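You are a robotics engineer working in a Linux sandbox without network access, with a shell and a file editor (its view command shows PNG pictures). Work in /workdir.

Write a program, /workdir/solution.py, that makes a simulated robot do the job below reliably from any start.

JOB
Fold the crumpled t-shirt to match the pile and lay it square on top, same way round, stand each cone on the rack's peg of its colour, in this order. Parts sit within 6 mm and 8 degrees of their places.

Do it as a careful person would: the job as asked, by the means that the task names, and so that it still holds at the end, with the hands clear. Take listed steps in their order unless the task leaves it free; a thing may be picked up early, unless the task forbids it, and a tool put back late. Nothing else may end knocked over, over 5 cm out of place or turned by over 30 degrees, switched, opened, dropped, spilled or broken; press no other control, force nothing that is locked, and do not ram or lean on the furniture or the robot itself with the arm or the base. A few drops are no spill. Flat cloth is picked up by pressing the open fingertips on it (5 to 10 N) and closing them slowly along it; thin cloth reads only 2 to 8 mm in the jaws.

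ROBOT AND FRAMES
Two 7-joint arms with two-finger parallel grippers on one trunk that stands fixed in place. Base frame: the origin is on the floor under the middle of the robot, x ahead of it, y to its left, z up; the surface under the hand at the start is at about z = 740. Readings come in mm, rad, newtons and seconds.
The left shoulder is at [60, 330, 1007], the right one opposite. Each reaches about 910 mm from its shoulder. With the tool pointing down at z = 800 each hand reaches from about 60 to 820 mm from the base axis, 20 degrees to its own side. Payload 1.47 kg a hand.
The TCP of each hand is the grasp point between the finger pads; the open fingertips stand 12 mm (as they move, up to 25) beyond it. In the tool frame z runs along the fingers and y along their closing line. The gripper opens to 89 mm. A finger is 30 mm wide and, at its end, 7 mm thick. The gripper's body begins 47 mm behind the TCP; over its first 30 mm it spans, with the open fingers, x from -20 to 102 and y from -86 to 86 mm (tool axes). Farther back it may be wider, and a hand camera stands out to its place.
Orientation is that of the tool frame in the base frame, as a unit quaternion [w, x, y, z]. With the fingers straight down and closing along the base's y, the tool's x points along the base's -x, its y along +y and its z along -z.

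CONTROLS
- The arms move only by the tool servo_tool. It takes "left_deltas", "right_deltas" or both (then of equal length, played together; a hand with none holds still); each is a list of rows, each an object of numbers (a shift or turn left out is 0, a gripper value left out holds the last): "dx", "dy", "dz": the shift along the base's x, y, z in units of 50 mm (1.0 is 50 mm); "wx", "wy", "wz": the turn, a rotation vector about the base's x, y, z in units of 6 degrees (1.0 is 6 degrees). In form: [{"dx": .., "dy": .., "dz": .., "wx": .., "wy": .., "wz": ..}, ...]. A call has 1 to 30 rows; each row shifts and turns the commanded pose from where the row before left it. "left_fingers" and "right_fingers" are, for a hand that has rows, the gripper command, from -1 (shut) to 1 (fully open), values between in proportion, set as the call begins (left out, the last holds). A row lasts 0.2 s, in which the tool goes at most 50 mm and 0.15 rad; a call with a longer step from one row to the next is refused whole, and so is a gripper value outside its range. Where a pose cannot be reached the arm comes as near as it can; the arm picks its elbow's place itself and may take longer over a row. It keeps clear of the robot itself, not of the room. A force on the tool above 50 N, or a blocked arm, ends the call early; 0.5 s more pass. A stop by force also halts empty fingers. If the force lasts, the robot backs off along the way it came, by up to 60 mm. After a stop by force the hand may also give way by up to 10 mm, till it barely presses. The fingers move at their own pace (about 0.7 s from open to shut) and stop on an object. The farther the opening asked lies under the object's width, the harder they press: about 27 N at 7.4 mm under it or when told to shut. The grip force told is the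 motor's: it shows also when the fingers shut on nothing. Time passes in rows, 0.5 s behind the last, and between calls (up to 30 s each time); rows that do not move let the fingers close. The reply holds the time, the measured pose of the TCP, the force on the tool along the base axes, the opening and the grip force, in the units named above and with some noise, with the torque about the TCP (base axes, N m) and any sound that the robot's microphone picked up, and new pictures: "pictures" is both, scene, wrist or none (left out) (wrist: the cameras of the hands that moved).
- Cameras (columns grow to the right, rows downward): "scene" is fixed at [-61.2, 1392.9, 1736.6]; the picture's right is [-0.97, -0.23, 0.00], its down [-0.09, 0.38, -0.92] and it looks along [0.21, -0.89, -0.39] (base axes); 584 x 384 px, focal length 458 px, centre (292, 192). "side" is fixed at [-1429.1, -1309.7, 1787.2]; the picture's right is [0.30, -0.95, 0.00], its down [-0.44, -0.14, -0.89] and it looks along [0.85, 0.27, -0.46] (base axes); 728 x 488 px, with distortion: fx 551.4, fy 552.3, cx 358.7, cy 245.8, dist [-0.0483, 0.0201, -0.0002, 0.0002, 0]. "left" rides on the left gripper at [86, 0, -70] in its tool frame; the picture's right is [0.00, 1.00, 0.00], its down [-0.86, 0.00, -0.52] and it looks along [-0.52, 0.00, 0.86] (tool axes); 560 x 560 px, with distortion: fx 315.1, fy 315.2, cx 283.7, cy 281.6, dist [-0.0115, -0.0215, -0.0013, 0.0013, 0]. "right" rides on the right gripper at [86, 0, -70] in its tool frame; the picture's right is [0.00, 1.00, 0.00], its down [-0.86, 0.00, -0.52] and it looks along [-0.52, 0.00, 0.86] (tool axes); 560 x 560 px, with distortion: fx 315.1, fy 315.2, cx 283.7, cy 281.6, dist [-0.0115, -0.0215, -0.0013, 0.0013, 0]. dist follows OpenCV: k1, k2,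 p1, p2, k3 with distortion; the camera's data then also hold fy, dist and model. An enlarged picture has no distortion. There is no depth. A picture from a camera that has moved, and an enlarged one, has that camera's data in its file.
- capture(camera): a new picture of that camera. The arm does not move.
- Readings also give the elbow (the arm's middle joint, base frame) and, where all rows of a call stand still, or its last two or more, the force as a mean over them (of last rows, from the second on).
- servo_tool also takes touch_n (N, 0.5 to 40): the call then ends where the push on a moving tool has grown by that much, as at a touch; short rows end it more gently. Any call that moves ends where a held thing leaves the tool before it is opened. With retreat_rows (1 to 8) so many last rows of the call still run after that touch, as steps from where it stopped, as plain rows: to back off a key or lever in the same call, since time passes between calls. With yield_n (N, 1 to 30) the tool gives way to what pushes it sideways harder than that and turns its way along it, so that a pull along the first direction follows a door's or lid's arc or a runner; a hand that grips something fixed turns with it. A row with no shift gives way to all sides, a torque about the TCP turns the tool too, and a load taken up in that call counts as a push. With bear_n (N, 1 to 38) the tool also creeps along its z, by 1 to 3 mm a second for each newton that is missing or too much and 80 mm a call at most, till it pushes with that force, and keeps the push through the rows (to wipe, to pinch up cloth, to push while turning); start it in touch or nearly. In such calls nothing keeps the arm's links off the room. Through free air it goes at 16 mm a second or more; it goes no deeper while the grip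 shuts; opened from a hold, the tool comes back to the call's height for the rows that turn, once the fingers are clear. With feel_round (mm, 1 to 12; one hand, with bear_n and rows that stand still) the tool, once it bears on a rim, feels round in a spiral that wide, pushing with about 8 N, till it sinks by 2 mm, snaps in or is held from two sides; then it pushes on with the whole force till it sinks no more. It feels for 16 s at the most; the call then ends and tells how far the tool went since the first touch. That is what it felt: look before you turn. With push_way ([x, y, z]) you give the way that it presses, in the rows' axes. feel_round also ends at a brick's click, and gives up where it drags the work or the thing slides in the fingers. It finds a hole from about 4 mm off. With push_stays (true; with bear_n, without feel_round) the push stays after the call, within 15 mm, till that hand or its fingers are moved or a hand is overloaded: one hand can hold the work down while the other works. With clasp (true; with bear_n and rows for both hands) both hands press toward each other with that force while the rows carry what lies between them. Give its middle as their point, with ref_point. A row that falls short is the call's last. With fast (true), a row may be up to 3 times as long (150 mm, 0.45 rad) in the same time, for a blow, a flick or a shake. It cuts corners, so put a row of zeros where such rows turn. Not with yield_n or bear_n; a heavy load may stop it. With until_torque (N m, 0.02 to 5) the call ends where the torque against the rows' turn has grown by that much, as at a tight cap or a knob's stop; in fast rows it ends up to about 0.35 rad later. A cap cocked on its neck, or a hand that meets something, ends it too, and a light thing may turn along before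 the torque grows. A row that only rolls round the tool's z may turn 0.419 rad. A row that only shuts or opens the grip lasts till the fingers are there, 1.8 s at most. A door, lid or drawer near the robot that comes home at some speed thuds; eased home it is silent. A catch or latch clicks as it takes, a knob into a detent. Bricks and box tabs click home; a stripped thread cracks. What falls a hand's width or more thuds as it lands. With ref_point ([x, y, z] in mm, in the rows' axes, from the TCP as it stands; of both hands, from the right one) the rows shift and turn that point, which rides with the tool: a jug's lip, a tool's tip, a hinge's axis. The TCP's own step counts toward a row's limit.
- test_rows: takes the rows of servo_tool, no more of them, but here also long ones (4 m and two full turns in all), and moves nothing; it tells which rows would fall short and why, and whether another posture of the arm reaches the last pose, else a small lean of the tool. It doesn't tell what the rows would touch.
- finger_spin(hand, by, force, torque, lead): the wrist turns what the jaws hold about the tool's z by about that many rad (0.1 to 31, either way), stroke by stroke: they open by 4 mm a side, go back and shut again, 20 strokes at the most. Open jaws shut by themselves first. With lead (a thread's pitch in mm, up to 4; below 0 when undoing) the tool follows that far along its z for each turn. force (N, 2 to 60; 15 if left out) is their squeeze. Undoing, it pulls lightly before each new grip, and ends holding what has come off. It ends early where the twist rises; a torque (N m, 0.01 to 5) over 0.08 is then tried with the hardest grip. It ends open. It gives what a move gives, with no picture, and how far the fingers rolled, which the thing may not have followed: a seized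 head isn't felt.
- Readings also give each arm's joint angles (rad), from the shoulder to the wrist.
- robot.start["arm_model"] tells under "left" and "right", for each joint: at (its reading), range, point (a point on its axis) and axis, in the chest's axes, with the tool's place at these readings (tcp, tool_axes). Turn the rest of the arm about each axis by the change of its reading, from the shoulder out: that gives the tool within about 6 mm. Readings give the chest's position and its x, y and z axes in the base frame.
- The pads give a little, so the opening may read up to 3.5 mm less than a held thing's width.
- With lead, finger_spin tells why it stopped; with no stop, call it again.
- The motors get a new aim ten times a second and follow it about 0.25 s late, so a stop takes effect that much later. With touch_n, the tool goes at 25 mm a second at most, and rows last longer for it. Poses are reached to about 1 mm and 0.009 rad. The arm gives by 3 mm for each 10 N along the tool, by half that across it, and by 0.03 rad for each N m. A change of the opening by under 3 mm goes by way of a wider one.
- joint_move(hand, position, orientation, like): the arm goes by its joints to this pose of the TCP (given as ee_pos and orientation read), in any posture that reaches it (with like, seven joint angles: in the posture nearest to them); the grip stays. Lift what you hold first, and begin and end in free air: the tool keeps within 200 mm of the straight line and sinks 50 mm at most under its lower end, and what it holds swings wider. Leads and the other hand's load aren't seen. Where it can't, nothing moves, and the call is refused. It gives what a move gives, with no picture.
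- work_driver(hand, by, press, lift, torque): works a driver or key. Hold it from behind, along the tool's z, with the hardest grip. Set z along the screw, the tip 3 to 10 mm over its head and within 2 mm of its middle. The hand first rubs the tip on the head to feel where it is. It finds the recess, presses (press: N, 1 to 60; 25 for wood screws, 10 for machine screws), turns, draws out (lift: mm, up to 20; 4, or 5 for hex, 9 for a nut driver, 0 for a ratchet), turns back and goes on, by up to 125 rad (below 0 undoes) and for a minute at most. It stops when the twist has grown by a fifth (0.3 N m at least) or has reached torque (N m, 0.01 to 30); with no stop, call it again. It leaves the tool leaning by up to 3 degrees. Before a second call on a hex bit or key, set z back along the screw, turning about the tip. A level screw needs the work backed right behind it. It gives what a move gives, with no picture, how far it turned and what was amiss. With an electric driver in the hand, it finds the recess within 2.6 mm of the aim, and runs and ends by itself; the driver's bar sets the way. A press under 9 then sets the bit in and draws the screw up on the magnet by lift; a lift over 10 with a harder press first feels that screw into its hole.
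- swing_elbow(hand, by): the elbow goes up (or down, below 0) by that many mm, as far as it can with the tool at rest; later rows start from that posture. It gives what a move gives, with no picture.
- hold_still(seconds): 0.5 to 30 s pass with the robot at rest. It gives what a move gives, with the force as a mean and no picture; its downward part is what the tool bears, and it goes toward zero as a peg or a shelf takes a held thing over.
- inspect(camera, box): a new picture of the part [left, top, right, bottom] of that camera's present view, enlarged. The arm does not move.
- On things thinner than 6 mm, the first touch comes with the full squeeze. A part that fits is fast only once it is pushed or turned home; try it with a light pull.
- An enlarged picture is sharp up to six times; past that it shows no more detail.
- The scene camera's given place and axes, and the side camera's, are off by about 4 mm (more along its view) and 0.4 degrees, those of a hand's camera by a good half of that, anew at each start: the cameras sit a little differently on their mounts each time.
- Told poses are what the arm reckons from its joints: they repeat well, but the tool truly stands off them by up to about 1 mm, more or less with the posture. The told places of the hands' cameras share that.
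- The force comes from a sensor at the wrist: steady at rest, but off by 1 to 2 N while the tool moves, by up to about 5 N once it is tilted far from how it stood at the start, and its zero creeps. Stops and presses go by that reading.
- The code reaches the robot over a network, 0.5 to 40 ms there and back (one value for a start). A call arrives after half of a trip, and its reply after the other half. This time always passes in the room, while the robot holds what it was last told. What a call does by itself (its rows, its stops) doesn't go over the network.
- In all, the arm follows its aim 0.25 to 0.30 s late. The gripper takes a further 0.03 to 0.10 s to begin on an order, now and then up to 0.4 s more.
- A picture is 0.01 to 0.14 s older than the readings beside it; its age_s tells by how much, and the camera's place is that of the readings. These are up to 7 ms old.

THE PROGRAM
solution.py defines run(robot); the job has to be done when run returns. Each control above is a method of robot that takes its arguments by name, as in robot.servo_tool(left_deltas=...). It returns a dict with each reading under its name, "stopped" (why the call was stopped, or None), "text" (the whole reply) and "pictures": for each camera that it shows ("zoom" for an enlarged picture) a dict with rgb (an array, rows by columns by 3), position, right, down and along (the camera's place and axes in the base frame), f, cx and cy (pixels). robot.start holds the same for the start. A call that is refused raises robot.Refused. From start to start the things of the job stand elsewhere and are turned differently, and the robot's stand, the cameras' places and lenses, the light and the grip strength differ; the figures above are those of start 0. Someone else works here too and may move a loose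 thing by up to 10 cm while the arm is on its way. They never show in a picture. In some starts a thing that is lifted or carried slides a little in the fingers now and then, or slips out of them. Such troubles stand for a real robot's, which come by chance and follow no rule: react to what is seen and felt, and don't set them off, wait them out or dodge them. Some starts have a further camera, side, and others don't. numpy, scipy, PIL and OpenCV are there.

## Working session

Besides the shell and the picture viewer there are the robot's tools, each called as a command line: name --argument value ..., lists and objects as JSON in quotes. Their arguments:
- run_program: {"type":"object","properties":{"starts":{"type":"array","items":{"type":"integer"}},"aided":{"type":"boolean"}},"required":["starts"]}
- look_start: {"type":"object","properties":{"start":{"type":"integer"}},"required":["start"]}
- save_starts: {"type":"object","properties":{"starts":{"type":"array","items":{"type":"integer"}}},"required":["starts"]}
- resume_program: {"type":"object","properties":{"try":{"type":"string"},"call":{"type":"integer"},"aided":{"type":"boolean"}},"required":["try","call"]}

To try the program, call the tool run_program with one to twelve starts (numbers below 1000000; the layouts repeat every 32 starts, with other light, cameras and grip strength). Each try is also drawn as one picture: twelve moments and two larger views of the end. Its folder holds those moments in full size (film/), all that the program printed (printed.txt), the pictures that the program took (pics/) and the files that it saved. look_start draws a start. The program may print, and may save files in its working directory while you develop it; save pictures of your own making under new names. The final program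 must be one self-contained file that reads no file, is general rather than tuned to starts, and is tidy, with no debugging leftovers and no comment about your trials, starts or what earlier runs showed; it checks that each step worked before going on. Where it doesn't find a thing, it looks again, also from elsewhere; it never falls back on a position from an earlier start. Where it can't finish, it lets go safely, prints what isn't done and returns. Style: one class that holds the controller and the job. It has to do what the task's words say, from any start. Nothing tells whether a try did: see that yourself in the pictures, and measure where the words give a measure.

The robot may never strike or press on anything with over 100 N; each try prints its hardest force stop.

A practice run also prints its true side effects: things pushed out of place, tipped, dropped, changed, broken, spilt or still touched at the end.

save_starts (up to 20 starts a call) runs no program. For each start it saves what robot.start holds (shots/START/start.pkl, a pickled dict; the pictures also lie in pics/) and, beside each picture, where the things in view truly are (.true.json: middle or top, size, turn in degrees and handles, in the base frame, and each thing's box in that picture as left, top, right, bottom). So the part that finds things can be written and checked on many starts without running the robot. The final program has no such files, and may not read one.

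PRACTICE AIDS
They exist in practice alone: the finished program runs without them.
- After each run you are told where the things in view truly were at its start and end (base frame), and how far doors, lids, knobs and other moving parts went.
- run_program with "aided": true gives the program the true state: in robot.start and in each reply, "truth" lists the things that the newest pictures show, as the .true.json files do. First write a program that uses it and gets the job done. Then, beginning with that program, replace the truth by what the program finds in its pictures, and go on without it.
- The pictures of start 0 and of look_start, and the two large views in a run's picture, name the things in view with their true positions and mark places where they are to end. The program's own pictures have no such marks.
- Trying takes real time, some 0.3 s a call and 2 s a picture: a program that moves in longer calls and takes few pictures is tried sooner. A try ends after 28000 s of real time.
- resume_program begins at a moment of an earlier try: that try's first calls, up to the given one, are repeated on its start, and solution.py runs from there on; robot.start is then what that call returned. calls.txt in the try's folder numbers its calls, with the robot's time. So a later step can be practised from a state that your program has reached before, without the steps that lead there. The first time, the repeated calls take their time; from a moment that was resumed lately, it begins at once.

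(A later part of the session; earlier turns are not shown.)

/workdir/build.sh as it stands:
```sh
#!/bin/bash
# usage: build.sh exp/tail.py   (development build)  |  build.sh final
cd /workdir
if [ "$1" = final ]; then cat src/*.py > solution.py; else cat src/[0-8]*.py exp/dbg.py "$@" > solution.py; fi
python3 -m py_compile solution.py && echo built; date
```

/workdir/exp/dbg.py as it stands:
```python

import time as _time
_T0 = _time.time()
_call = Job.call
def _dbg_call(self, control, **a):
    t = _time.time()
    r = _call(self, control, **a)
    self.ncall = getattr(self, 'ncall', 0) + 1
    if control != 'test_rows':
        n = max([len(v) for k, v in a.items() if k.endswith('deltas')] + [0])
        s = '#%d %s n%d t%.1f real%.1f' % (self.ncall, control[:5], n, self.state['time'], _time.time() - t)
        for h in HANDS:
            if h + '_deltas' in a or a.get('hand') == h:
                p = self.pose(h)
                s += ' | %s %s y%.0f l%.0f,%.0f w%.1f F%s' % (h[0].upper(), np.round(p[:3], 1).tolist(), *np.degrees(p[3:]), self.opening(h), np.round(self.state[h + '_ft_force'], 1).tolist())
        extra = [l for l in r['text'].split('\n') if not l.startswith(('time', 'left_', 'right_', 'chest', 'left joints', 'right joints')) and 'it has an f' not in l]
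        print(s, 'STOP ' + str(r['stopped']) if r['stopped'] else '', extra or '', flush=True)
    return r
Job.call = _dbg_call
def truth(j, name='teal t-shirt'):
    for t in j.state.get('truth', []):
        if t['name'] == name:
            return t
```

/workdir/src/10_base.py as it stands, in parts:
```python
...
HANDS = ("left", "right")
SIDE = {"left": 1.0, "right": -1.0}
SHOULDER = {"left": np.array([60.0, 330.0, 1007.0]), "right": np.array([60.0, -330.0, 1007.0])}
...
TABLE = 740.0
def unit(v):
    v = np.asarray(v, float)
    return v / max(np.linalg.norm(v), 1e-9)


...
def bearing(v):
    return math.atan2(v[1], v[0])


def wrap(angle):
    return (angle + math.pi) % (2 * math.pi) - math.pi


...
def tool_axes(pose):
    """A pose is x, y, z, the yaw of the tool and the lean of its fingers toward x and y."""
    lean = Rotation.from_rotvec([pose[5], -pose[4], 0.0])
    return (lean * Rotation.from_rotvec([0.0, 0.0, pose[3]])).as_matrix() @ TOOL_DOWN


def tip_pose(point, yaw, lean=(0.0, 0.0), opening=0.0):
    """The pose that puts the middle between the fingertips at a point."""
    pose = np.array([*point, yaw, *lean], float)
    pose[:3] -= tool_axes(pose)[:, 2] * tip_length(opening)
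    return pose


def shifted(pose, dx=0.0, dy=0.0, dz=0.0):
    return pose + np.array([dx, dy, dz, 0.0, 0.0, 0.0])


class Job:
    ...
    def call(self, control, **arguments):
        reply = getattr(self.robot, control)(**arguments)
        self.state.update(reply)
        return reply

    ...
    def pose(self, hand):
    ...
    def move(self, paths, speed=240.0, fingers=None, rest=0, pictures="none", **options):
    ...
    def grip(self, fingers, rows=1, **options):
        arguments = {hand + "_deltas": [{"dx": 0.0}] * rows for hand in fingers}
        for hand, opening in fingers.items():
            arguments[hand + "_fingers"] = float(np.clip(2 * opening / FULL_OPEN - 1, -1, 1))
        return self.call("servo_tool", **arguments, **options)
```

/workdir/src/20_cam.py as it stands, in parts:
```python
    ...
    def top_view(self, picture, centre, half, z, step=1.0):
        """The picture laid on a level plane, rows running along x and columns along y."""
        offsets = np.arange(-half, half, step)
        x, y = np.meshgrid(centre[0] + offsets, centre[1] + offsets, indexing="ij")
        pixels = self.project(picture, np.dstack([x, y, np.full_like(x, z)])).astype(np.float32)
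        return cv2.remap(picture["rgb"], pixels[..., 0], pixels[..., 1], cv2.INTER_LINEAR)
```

View /workdir/dev/v.jpg

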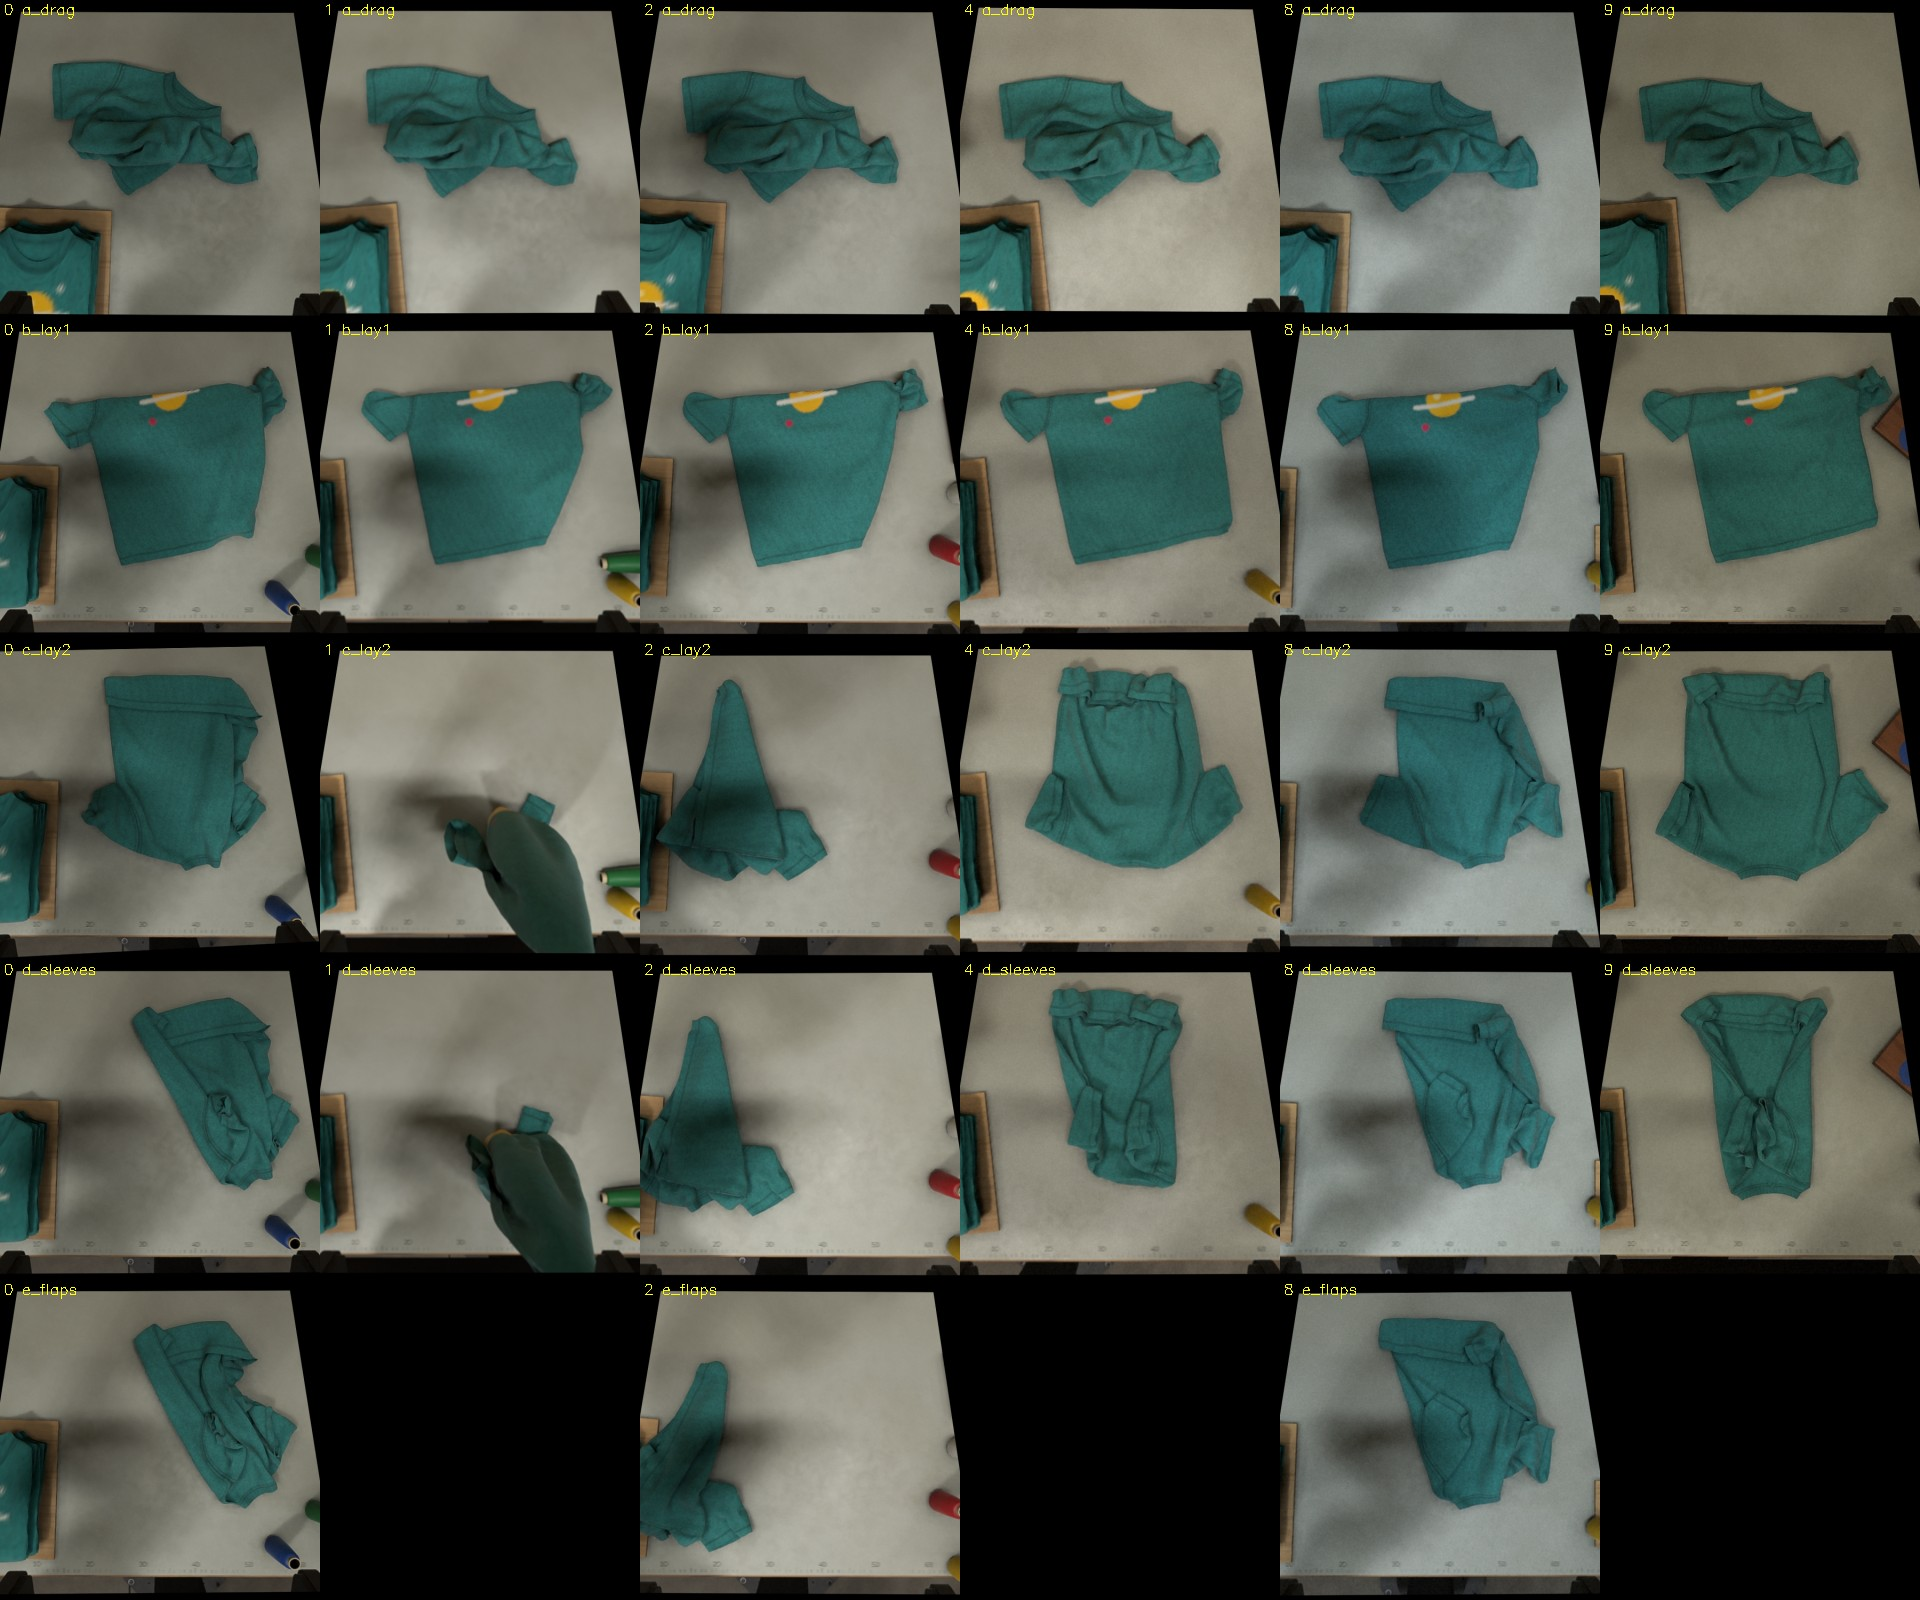

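```bash
cd /workdir; python3 - <<'E'
import cv2,numpy as np
ims=[]
for r,n in [(9,'a_drag'),(9,'b_lay1'),(9,'c_lay2'),(9,'d_sleeves')]:
    im=cv2.imread(f'runs/007_start{r}/{n}.png'); im=np.clip(im*1.5,0,255).astype(np.uint8)[30:480,50:560]
    im=cv2.resize(im,None,fx=1.6,fy=1.6,interpolation=cv2.INTER_CUBIC)
    ims.append(im)
cv2.imwrite('dev/v.jpg',np.vstack([np.hstack(ims[:2]),np.hstack(ims[2:])]),[1,92])
for n in ['a_drag','b_lay1','c_lay2']:
    im=cv2.imread(f'runs/007_start9/{n}.png').astype(float)
    b,g,r=cv2.split(cv2.GaussianBlur(im,(0,0),0.8))
    m=((g+b)/2-r)/((g+b)/2+r+10)>0.15
    c=max(cv2.findContours(m.astype(np.uint8),cv2.RETR_EXTERNAL,cv2.CHAIN_APPROX_NONE)[0],key=cv2.contourArea)
    print(n,cv2.contourArea(c),cv2.approxPolyDP(c,2.5,True)[:,0].tolist())
E
```

```text
a_drag 58921.0 [[74, 169], [85, 263], [125, 262], [120, 312], [147, 334], [181, 330], [201, 341], [207, 340], [200, 344], [221, 379], [238, 396], [281, 365], [318, 328], [347, 330], [370, 323], [391, 323], [417, 338], [452, 345], [465, 345], [482, 335], [479, 316], [484, 304], [469, 273], [458, 259], [427, 281], [418, 278], [396, 225], [395, 211], [377, 210], [348, 199], [321, 182], [306, 167], [302, 157], [290, 161], [264, 160], [180, 149], [82, 163]]
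b_lay1 101920.0 [[511, 89], [504, 92], [487, 112], [478, 106], [458, 110], [469, 122], [468, 127], [439, 107], [396, 112], [347, 125], [367, 124], [372, 128], [371, 134], [367, 138], [349, 141], [342, 156], [332, 165], [310, 171], [293, 169], [282, 160], [264, 162], [254, 157], [259, 148], [277, 146], [276, 133], [185, 138], [147, 145], [103, 133], [88, 139], [80, 158], [85, 178], [133, 226], [137, 227], [162, 209], [165, 211], [205, 416], [219, 454], [366, 427], [516, 384], [519, 360], [510, 327], [501, 262], [488, 215], [485, 182], [507, 162], [536, 153], [540, 139], [545, 135], [534, 110], [526, 110]]
c_lay2 113998.5 [[157, 72], [156, 78], [166, 100], [161, 141], [158, 265], [150, 270], [106, 355], [107, 363], [120, 367], [196, 411], [256, 436], [264, 447], [294, 440], [327, 439], [368, 450], [378, 437], [426, 414], [467, 385], [497, 359], [517, 329], [539, 313], [527, 301], [488, 243], [453, 257], [446, 252], [446, 221], [433, 111], [428, 95], [429, 76], [418, 62], [408, 61], [385, 75], [379, 88], [378, 77], [352, 76], [344, 69], [325, 66], [227, 65], [215, 61], [212, 65], [192, 63]]
```

View /workdir/dev/v.jpg

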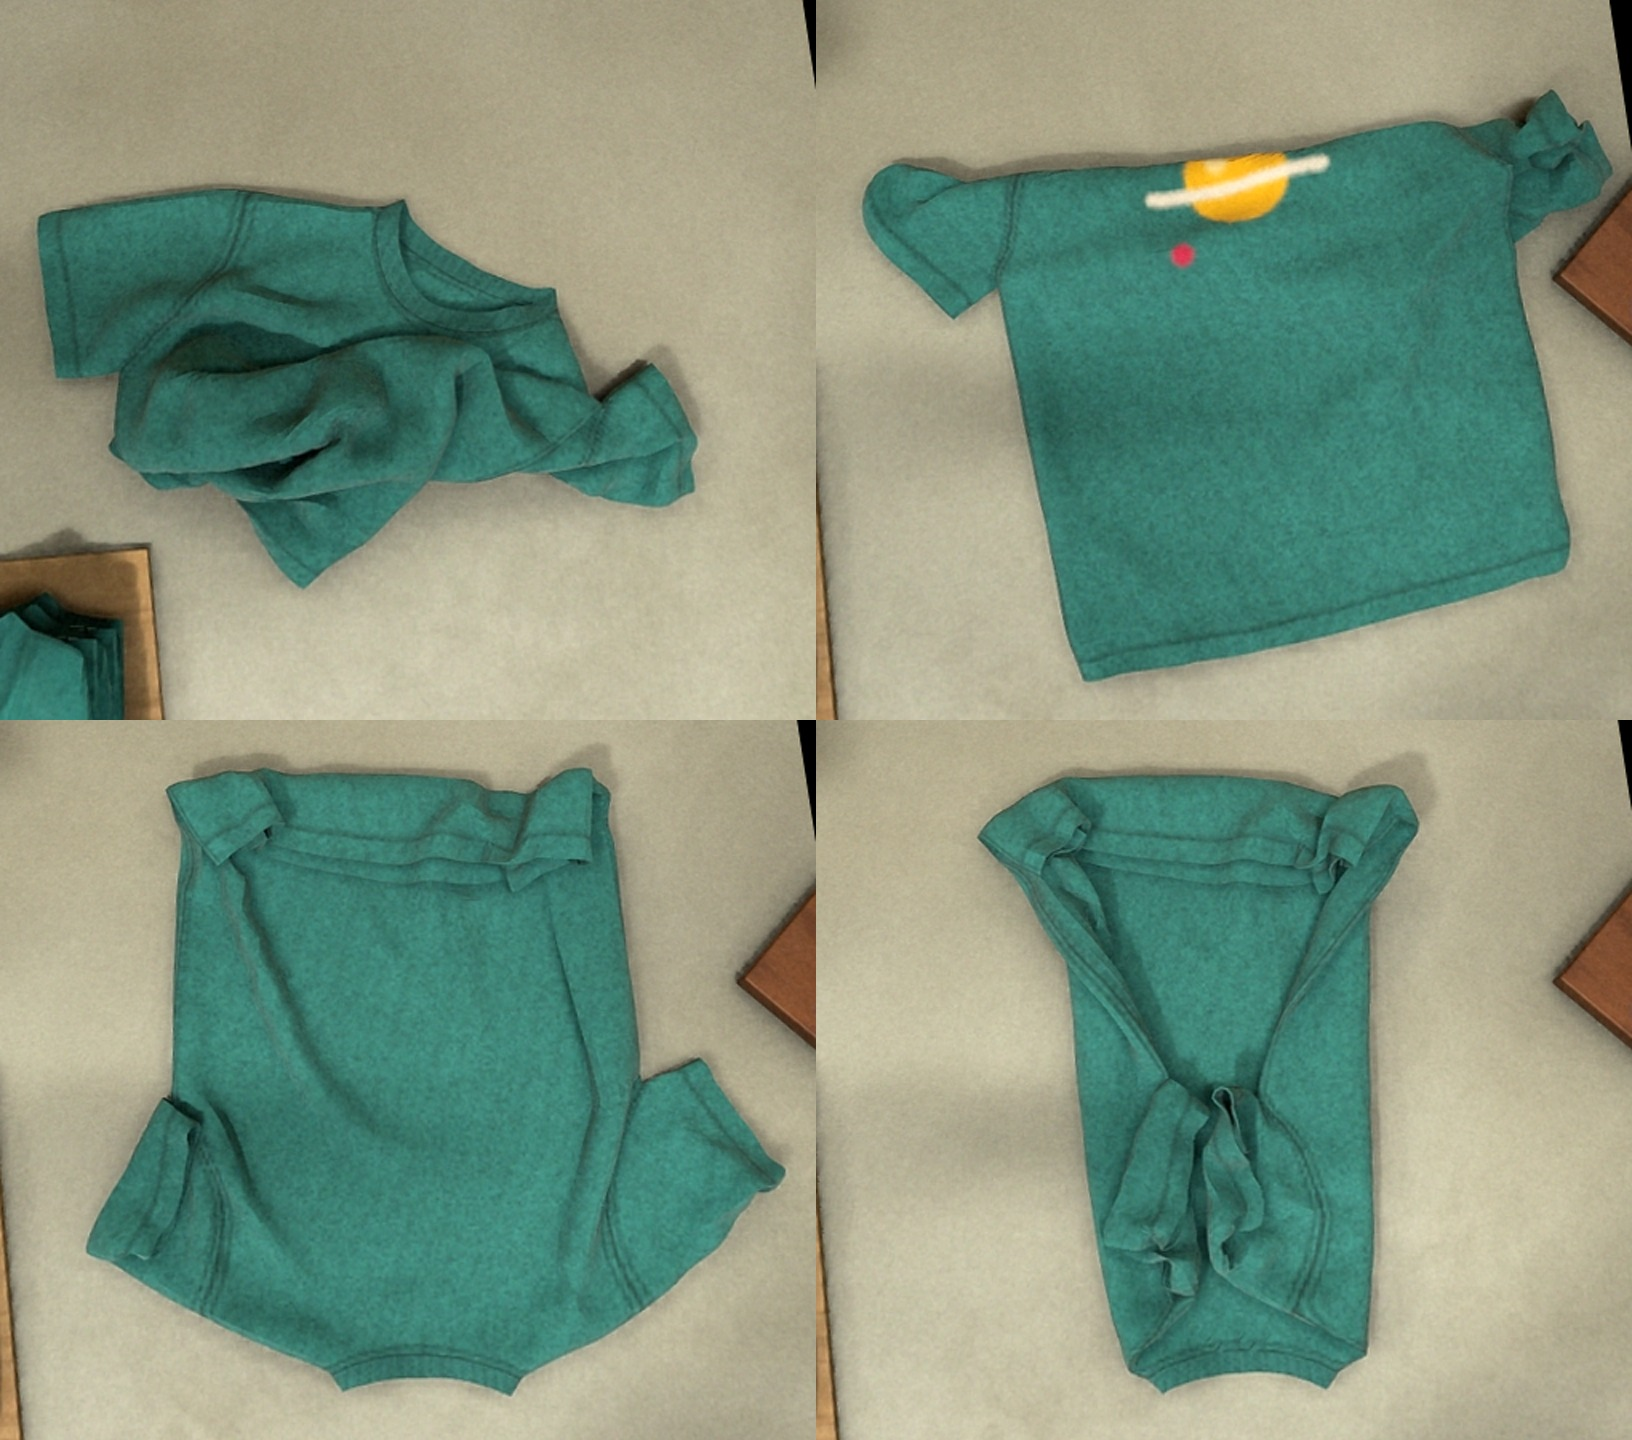

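```bash
cd /workdir
python3 - <<'E'
import re
s=open('/workdir/exp/dbg.py').read()
s=s.replace("print(s, 'STOP ' + str(r['stopped']) if r['stopped'] else '', extra or '', flush=True)","log(s, 'STOP ' + str(r['stopped'])[:90] if r['stopped'] else '', [e[:130] for e in extra if not e.startswith(('stop', 'taken'))] or '')")
s=s.replace("_T0 = _time.time()","_T0 = _time.time()\n_LOG = open('log.txt', 'w')\ndef log(*a):\n    print(*a, file=_LOG, flush=True)")
open('/workdir/exp/dbg.py','w').write(s)
E
cat > src/30_cloth_vision.py <<'E'
    # ---- seeing cloth ----

    @staticmethod
    def teal(rgb):
        red, green, blue = cv2.split(cv2.GaussianBlur(rgb.astype(np.float32), (0, 0), 0.9))
        cool = (green + blue) / 2
        return ((cool - red) / (cool + red + 10) > 0.17) & (abs(green - blue) < 0.3 * cool + 3)

    @staticmethod
    def corners(outline, reach=11, least=0.6):
        """The indices at which an outline, one point a millimetre and anticlockwise, turns sharply outward."""
        before = outline - np.roll(outline, reach, 0)
        after = np.roll(outline, -reach, 0) - outline
        turn = np.arctan2(before[:, 0] * after[:, 1] - before[:, 1] * after[:, 0], (before * after).sum(1))
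        turn = ndimage.gaussian_filter1d(turn, 1.0, mode="wrap")
        return np.flatnonzero((turn > least) & (turn == ndimage.maximum_filter1d(turn, 2 * reach + 1, mode="wrap")))

    @staticmethod
    def outline(mask, origin):
        """The outline of a top view's mask in the base frame, one point a millimetre and anticlockwise."""
        contours = cv2.findContours(mask.astype(np.uint8), cv2.RETR_EXTERNAL, cv2.CHAIN_APPROX_NONE)[0]
        points = max(contours, key=cv2.contourArea)[:, 0, ::-1].astype(np.float32)
        if cv2.contourArea(points, True) < 0:
            points = points[::-1]
        points = ndimage.gaussian_filter1d(points.astype(float), 1.0, axis=0, mode="wrap")
        points = np.vstack([points, points[:1]])
        run = np.r_[0, np.cumsum(np.linalg.norm(np.diff(points, axis=0), axis=1))]
        marks = np.arange(0, run[-1])
        return np.stack([np.interp(marks, run, points[:, k]) for k in (0, 1)], 1) + origin

E
cat > exp/common.py <<'E'
import pickle
def near_yaw(j, hand, yaw, p, period=math.pi):
    mid = bearing(np.array(p[:2]) - SHOULDER[hand][:2]) + SIDE[hand] * math.pi
    return mid + (yaw - mid + period / 2) % period - period / 2

def lean_for(hand, p):
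    v = np.array(p[:2]) - SHOULDER[hand][:2]
    return unit(v) * float(np.clip((np.linalg.norm(v) - 685) / 200, 0, 0.9))

def pinch(j, spots, w=30, bear=False, extra=None, z=2, high=900):
    P = {h: tip_pose([*p, TABLE + z], near_yaw(j, h, a + math.pi / 2, p), lean_for(h, p) + (extra[h] if extra else 0), w) for h, (p, a) in spots.items()}
    for h in P:
        A = tool_axes(P[h]); P[h][2] += abs(A[2, 0]) * 12 + abs(A[2, 1]) * (w / 2 + 5)
    j.move({h: [np.r_[P[h][:2], high, P[h][3:]], P[h]] for h in P}, fingers={h: w for h in P})
    j.grip({h: w for h in P}, rows=2, bear_n=7)
    if bear:
        j.grip({h: 0 for h in P}, rows=1, bear_n=7)
    else:
        j.grip({h: 0 for h in P}, rows=1)

def park(j, hand, yc):
    return [380, yc + SIDE[hand] * 380, 1050, SIDE[hand] * math.pi, 0, 0]

def look(j, x, y, name, z=743):
    hand = 'left' if y > -60 else 'right'
    other = 'right' if hand == 'left' else 'left'
    up = {h: shifted(j.pose(h), dz=max(0, 860 - j.pose(h)[2])) for h in HANDS}
    j.move({hand: [up[hand], [x - 64, y, 1190, SIDE[hand] * math.pi, 0.27, 0]], other: [up[other], park(j, other, y)]}, fingers={hand: 89})
    pic = j.call('inspect', camera=hand, box=[105, 0, 455, 350])['pictures']['zoom']
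    top = j.top_view(pic, (x, y), 300, z)
    cv2.imwrite(name + '.png', top[::-1, ::-1, ::-1])
    t = truth(j)
    log(name, (x, y), t and {k: t[k] for k in ('centre', 'own_corners', 'neck', 'lies_open', 'top_z')})
    org = np.array([x - 300, y - 300])
    lab, n = ndimage.label(j.teal(top))
    sizes = [(lab == k).sum() / (1 + (np.linalg.norm(np.array(ndimage.center_of_mass(lab == k)) + org - t['centre'][:2]) / 50) ** 2) if (lab == k).sum() > 3000 else 0 for k in range(1, n + 1)]
    o = j.outline(lab == 1 + np.argmax(sizes), org)
    return t, o, j.corners(o)

def nearest(o, cs, p):
    return min(cs, key=lambda k: np.linalg.norm(o[k] - p[:2]))

def edges(o, k, n=35):
    return unit(o[(k - n) % len(o)] - o[k]), unit(o[(k + n) % len(o)] - o[k])

def corridor(j):
    T = j.state['truth']
    pile = [t for t in T if t['name'] == 'folded teal t-shirt'][0]
    right = max([t['centre'][1] + 25 for t in T if 'cone' in t['name']] + [t['centre'][1] + 90 for t in T if 'rack' in t['name']])
    tb = truth(j, 'thread board')
    return (pile['centre'][1] - 115 + right) / 2, tb['centre'][0] - 150, max([t for t in T if t['name'] == 'folded teal t-shirt'], key=lambda t: t['centre'][2])
E
cat > exp/e4.py <<'E'
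def run(robot):
    j = Job(robot)
    t = truth(j)
    yc, edge, pile = corridor(j)
    var = {755: 0, 686: 1, 720: 2, 767: 3, 712: 4, 800: 5, 745: 6, 737: 7, 753: 8, 648: 9, 696: 10, 663: 11}[int(t['centre'][0])]
    log('variant', var, yc, edge)
    lift = [15, 90, 160, 240, 15, 90, 160, 240, 160, 240, 120, 200][var]
    low_corner = var in (4, 5)
    sweep = [0, 0, 0, 0, 0, 0, 90, 90, 0, 0, 90, 90][var]
    twist = [0, 0, 0, 0, 0, 0, 0, 0, 1.3, -1.3, 1.3, -1.3][var]
    w = 30 if var % 2 else 22
    t, o, cs = look(j, min(t['centre'][0], 660), t['centre'][1] - 40, 'a_heap')
    k = nearest(o, cs, np.array(t['own_corners'][2]) + unit(np.array(t['own_corners'][2]) - t['centre']) * 19)
    back, cuff = edges(o, k)
    inward = np.array([-cuff[1], cuff[0]])
    p = o[k] + cuff * (60 if low_corner else 12) + inward * (w / 2 - 3)
    pinch(j, {'left': (p, bearing(inward))}, w=w, high=940)
    P = j.pose('left')
    px, py = pile['centre'][:2]
    via = np.array([max(px + 250, p[0] - 100), py - 260])
    goal = np.array([edge + 200, yc - 110])
    d = unit(goal - via); side = np.array([-d[1], d[0]])
    y1 = P[3] + wrap(bearing(-d) - bearing(inward)) + twist
    pre = goal - d * lift * 0.7 - side * sweep
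    def at(q, h, yaw): return tip_pose([*q, TABLE + h], yaw, lean_for('left', q))
    j.move({'left': [shifted(P, dz=15), at(via, lift, (P[3] + y1) / 2), at(pre, lift, y1), at(goal, 6, y1)]})
    j.grip({'left': w})
    t, o, cs = look(j, edge + 360, yc, 'b_drag')
    spots = {}
    for h, i in (('right', 2), ('left', 3)):
        q = np.array(t['own_corners'][i]); k = nearest(o, cs, q + unit(q - t['centre']) * 12)
        inward = unit(np.array(t['neck'][:2]) - o[k])
        inward = unit(inward + unit(sum(edges(o, k, 20))))
        spots[h] = (o[k] + inward * (w / 2 + 3), bearing(inward))
    log(spots)
    j.move({'left': [520, yc + 250, 1000, math.pi, 0, 0], 'right': [400, yc - 200, 1000, -math.pi, 0, 0]})
    pinch(j, spots, w=w)
    def both(x, z, span, lean=0.0, inw=0.3):
        out = {}
        for h in HANDS:
            p = [x, yc + SIDE[h] * span / 2, z]
            out[h] = tip_pose(p, SIDE[h] * math.pi, lean_for(h, p) + (lean, -SIDE[h] * inw))
        return out
    def go(w, **k):
        return j.move({h: [q[h] for q in w] for h in HANDS}, **k)
    span = 420
    go([{h: shifted(j.pose(h), dz=150) for h in HANDS}, both(edge + 200, 1110, 400), both(edge + 80, 1110, span)], rest=2)
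    for _ in range(5):
        span += 15
        go([both(edge + 80, 1110, span)], rest=2)
        if j.state['right_ft_force'][1] - j.state['left_ft_force'][1] > 3.0:
            break
    log('span', span)
    j.call('capture', camera='scene')
    go([both(edge + 60, 1050, span), both(edge + 420, 790, span, 0.2), both(edge + 450, 750, span, 0.2)])
    j.grip({h: 30 for h in HANDS})
    look(j, edge + 300, yc, 'c_lay1')
E
./build.sh exp/common.py exp/e4.py
```

```text
built
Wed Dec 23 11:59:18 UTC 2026
```

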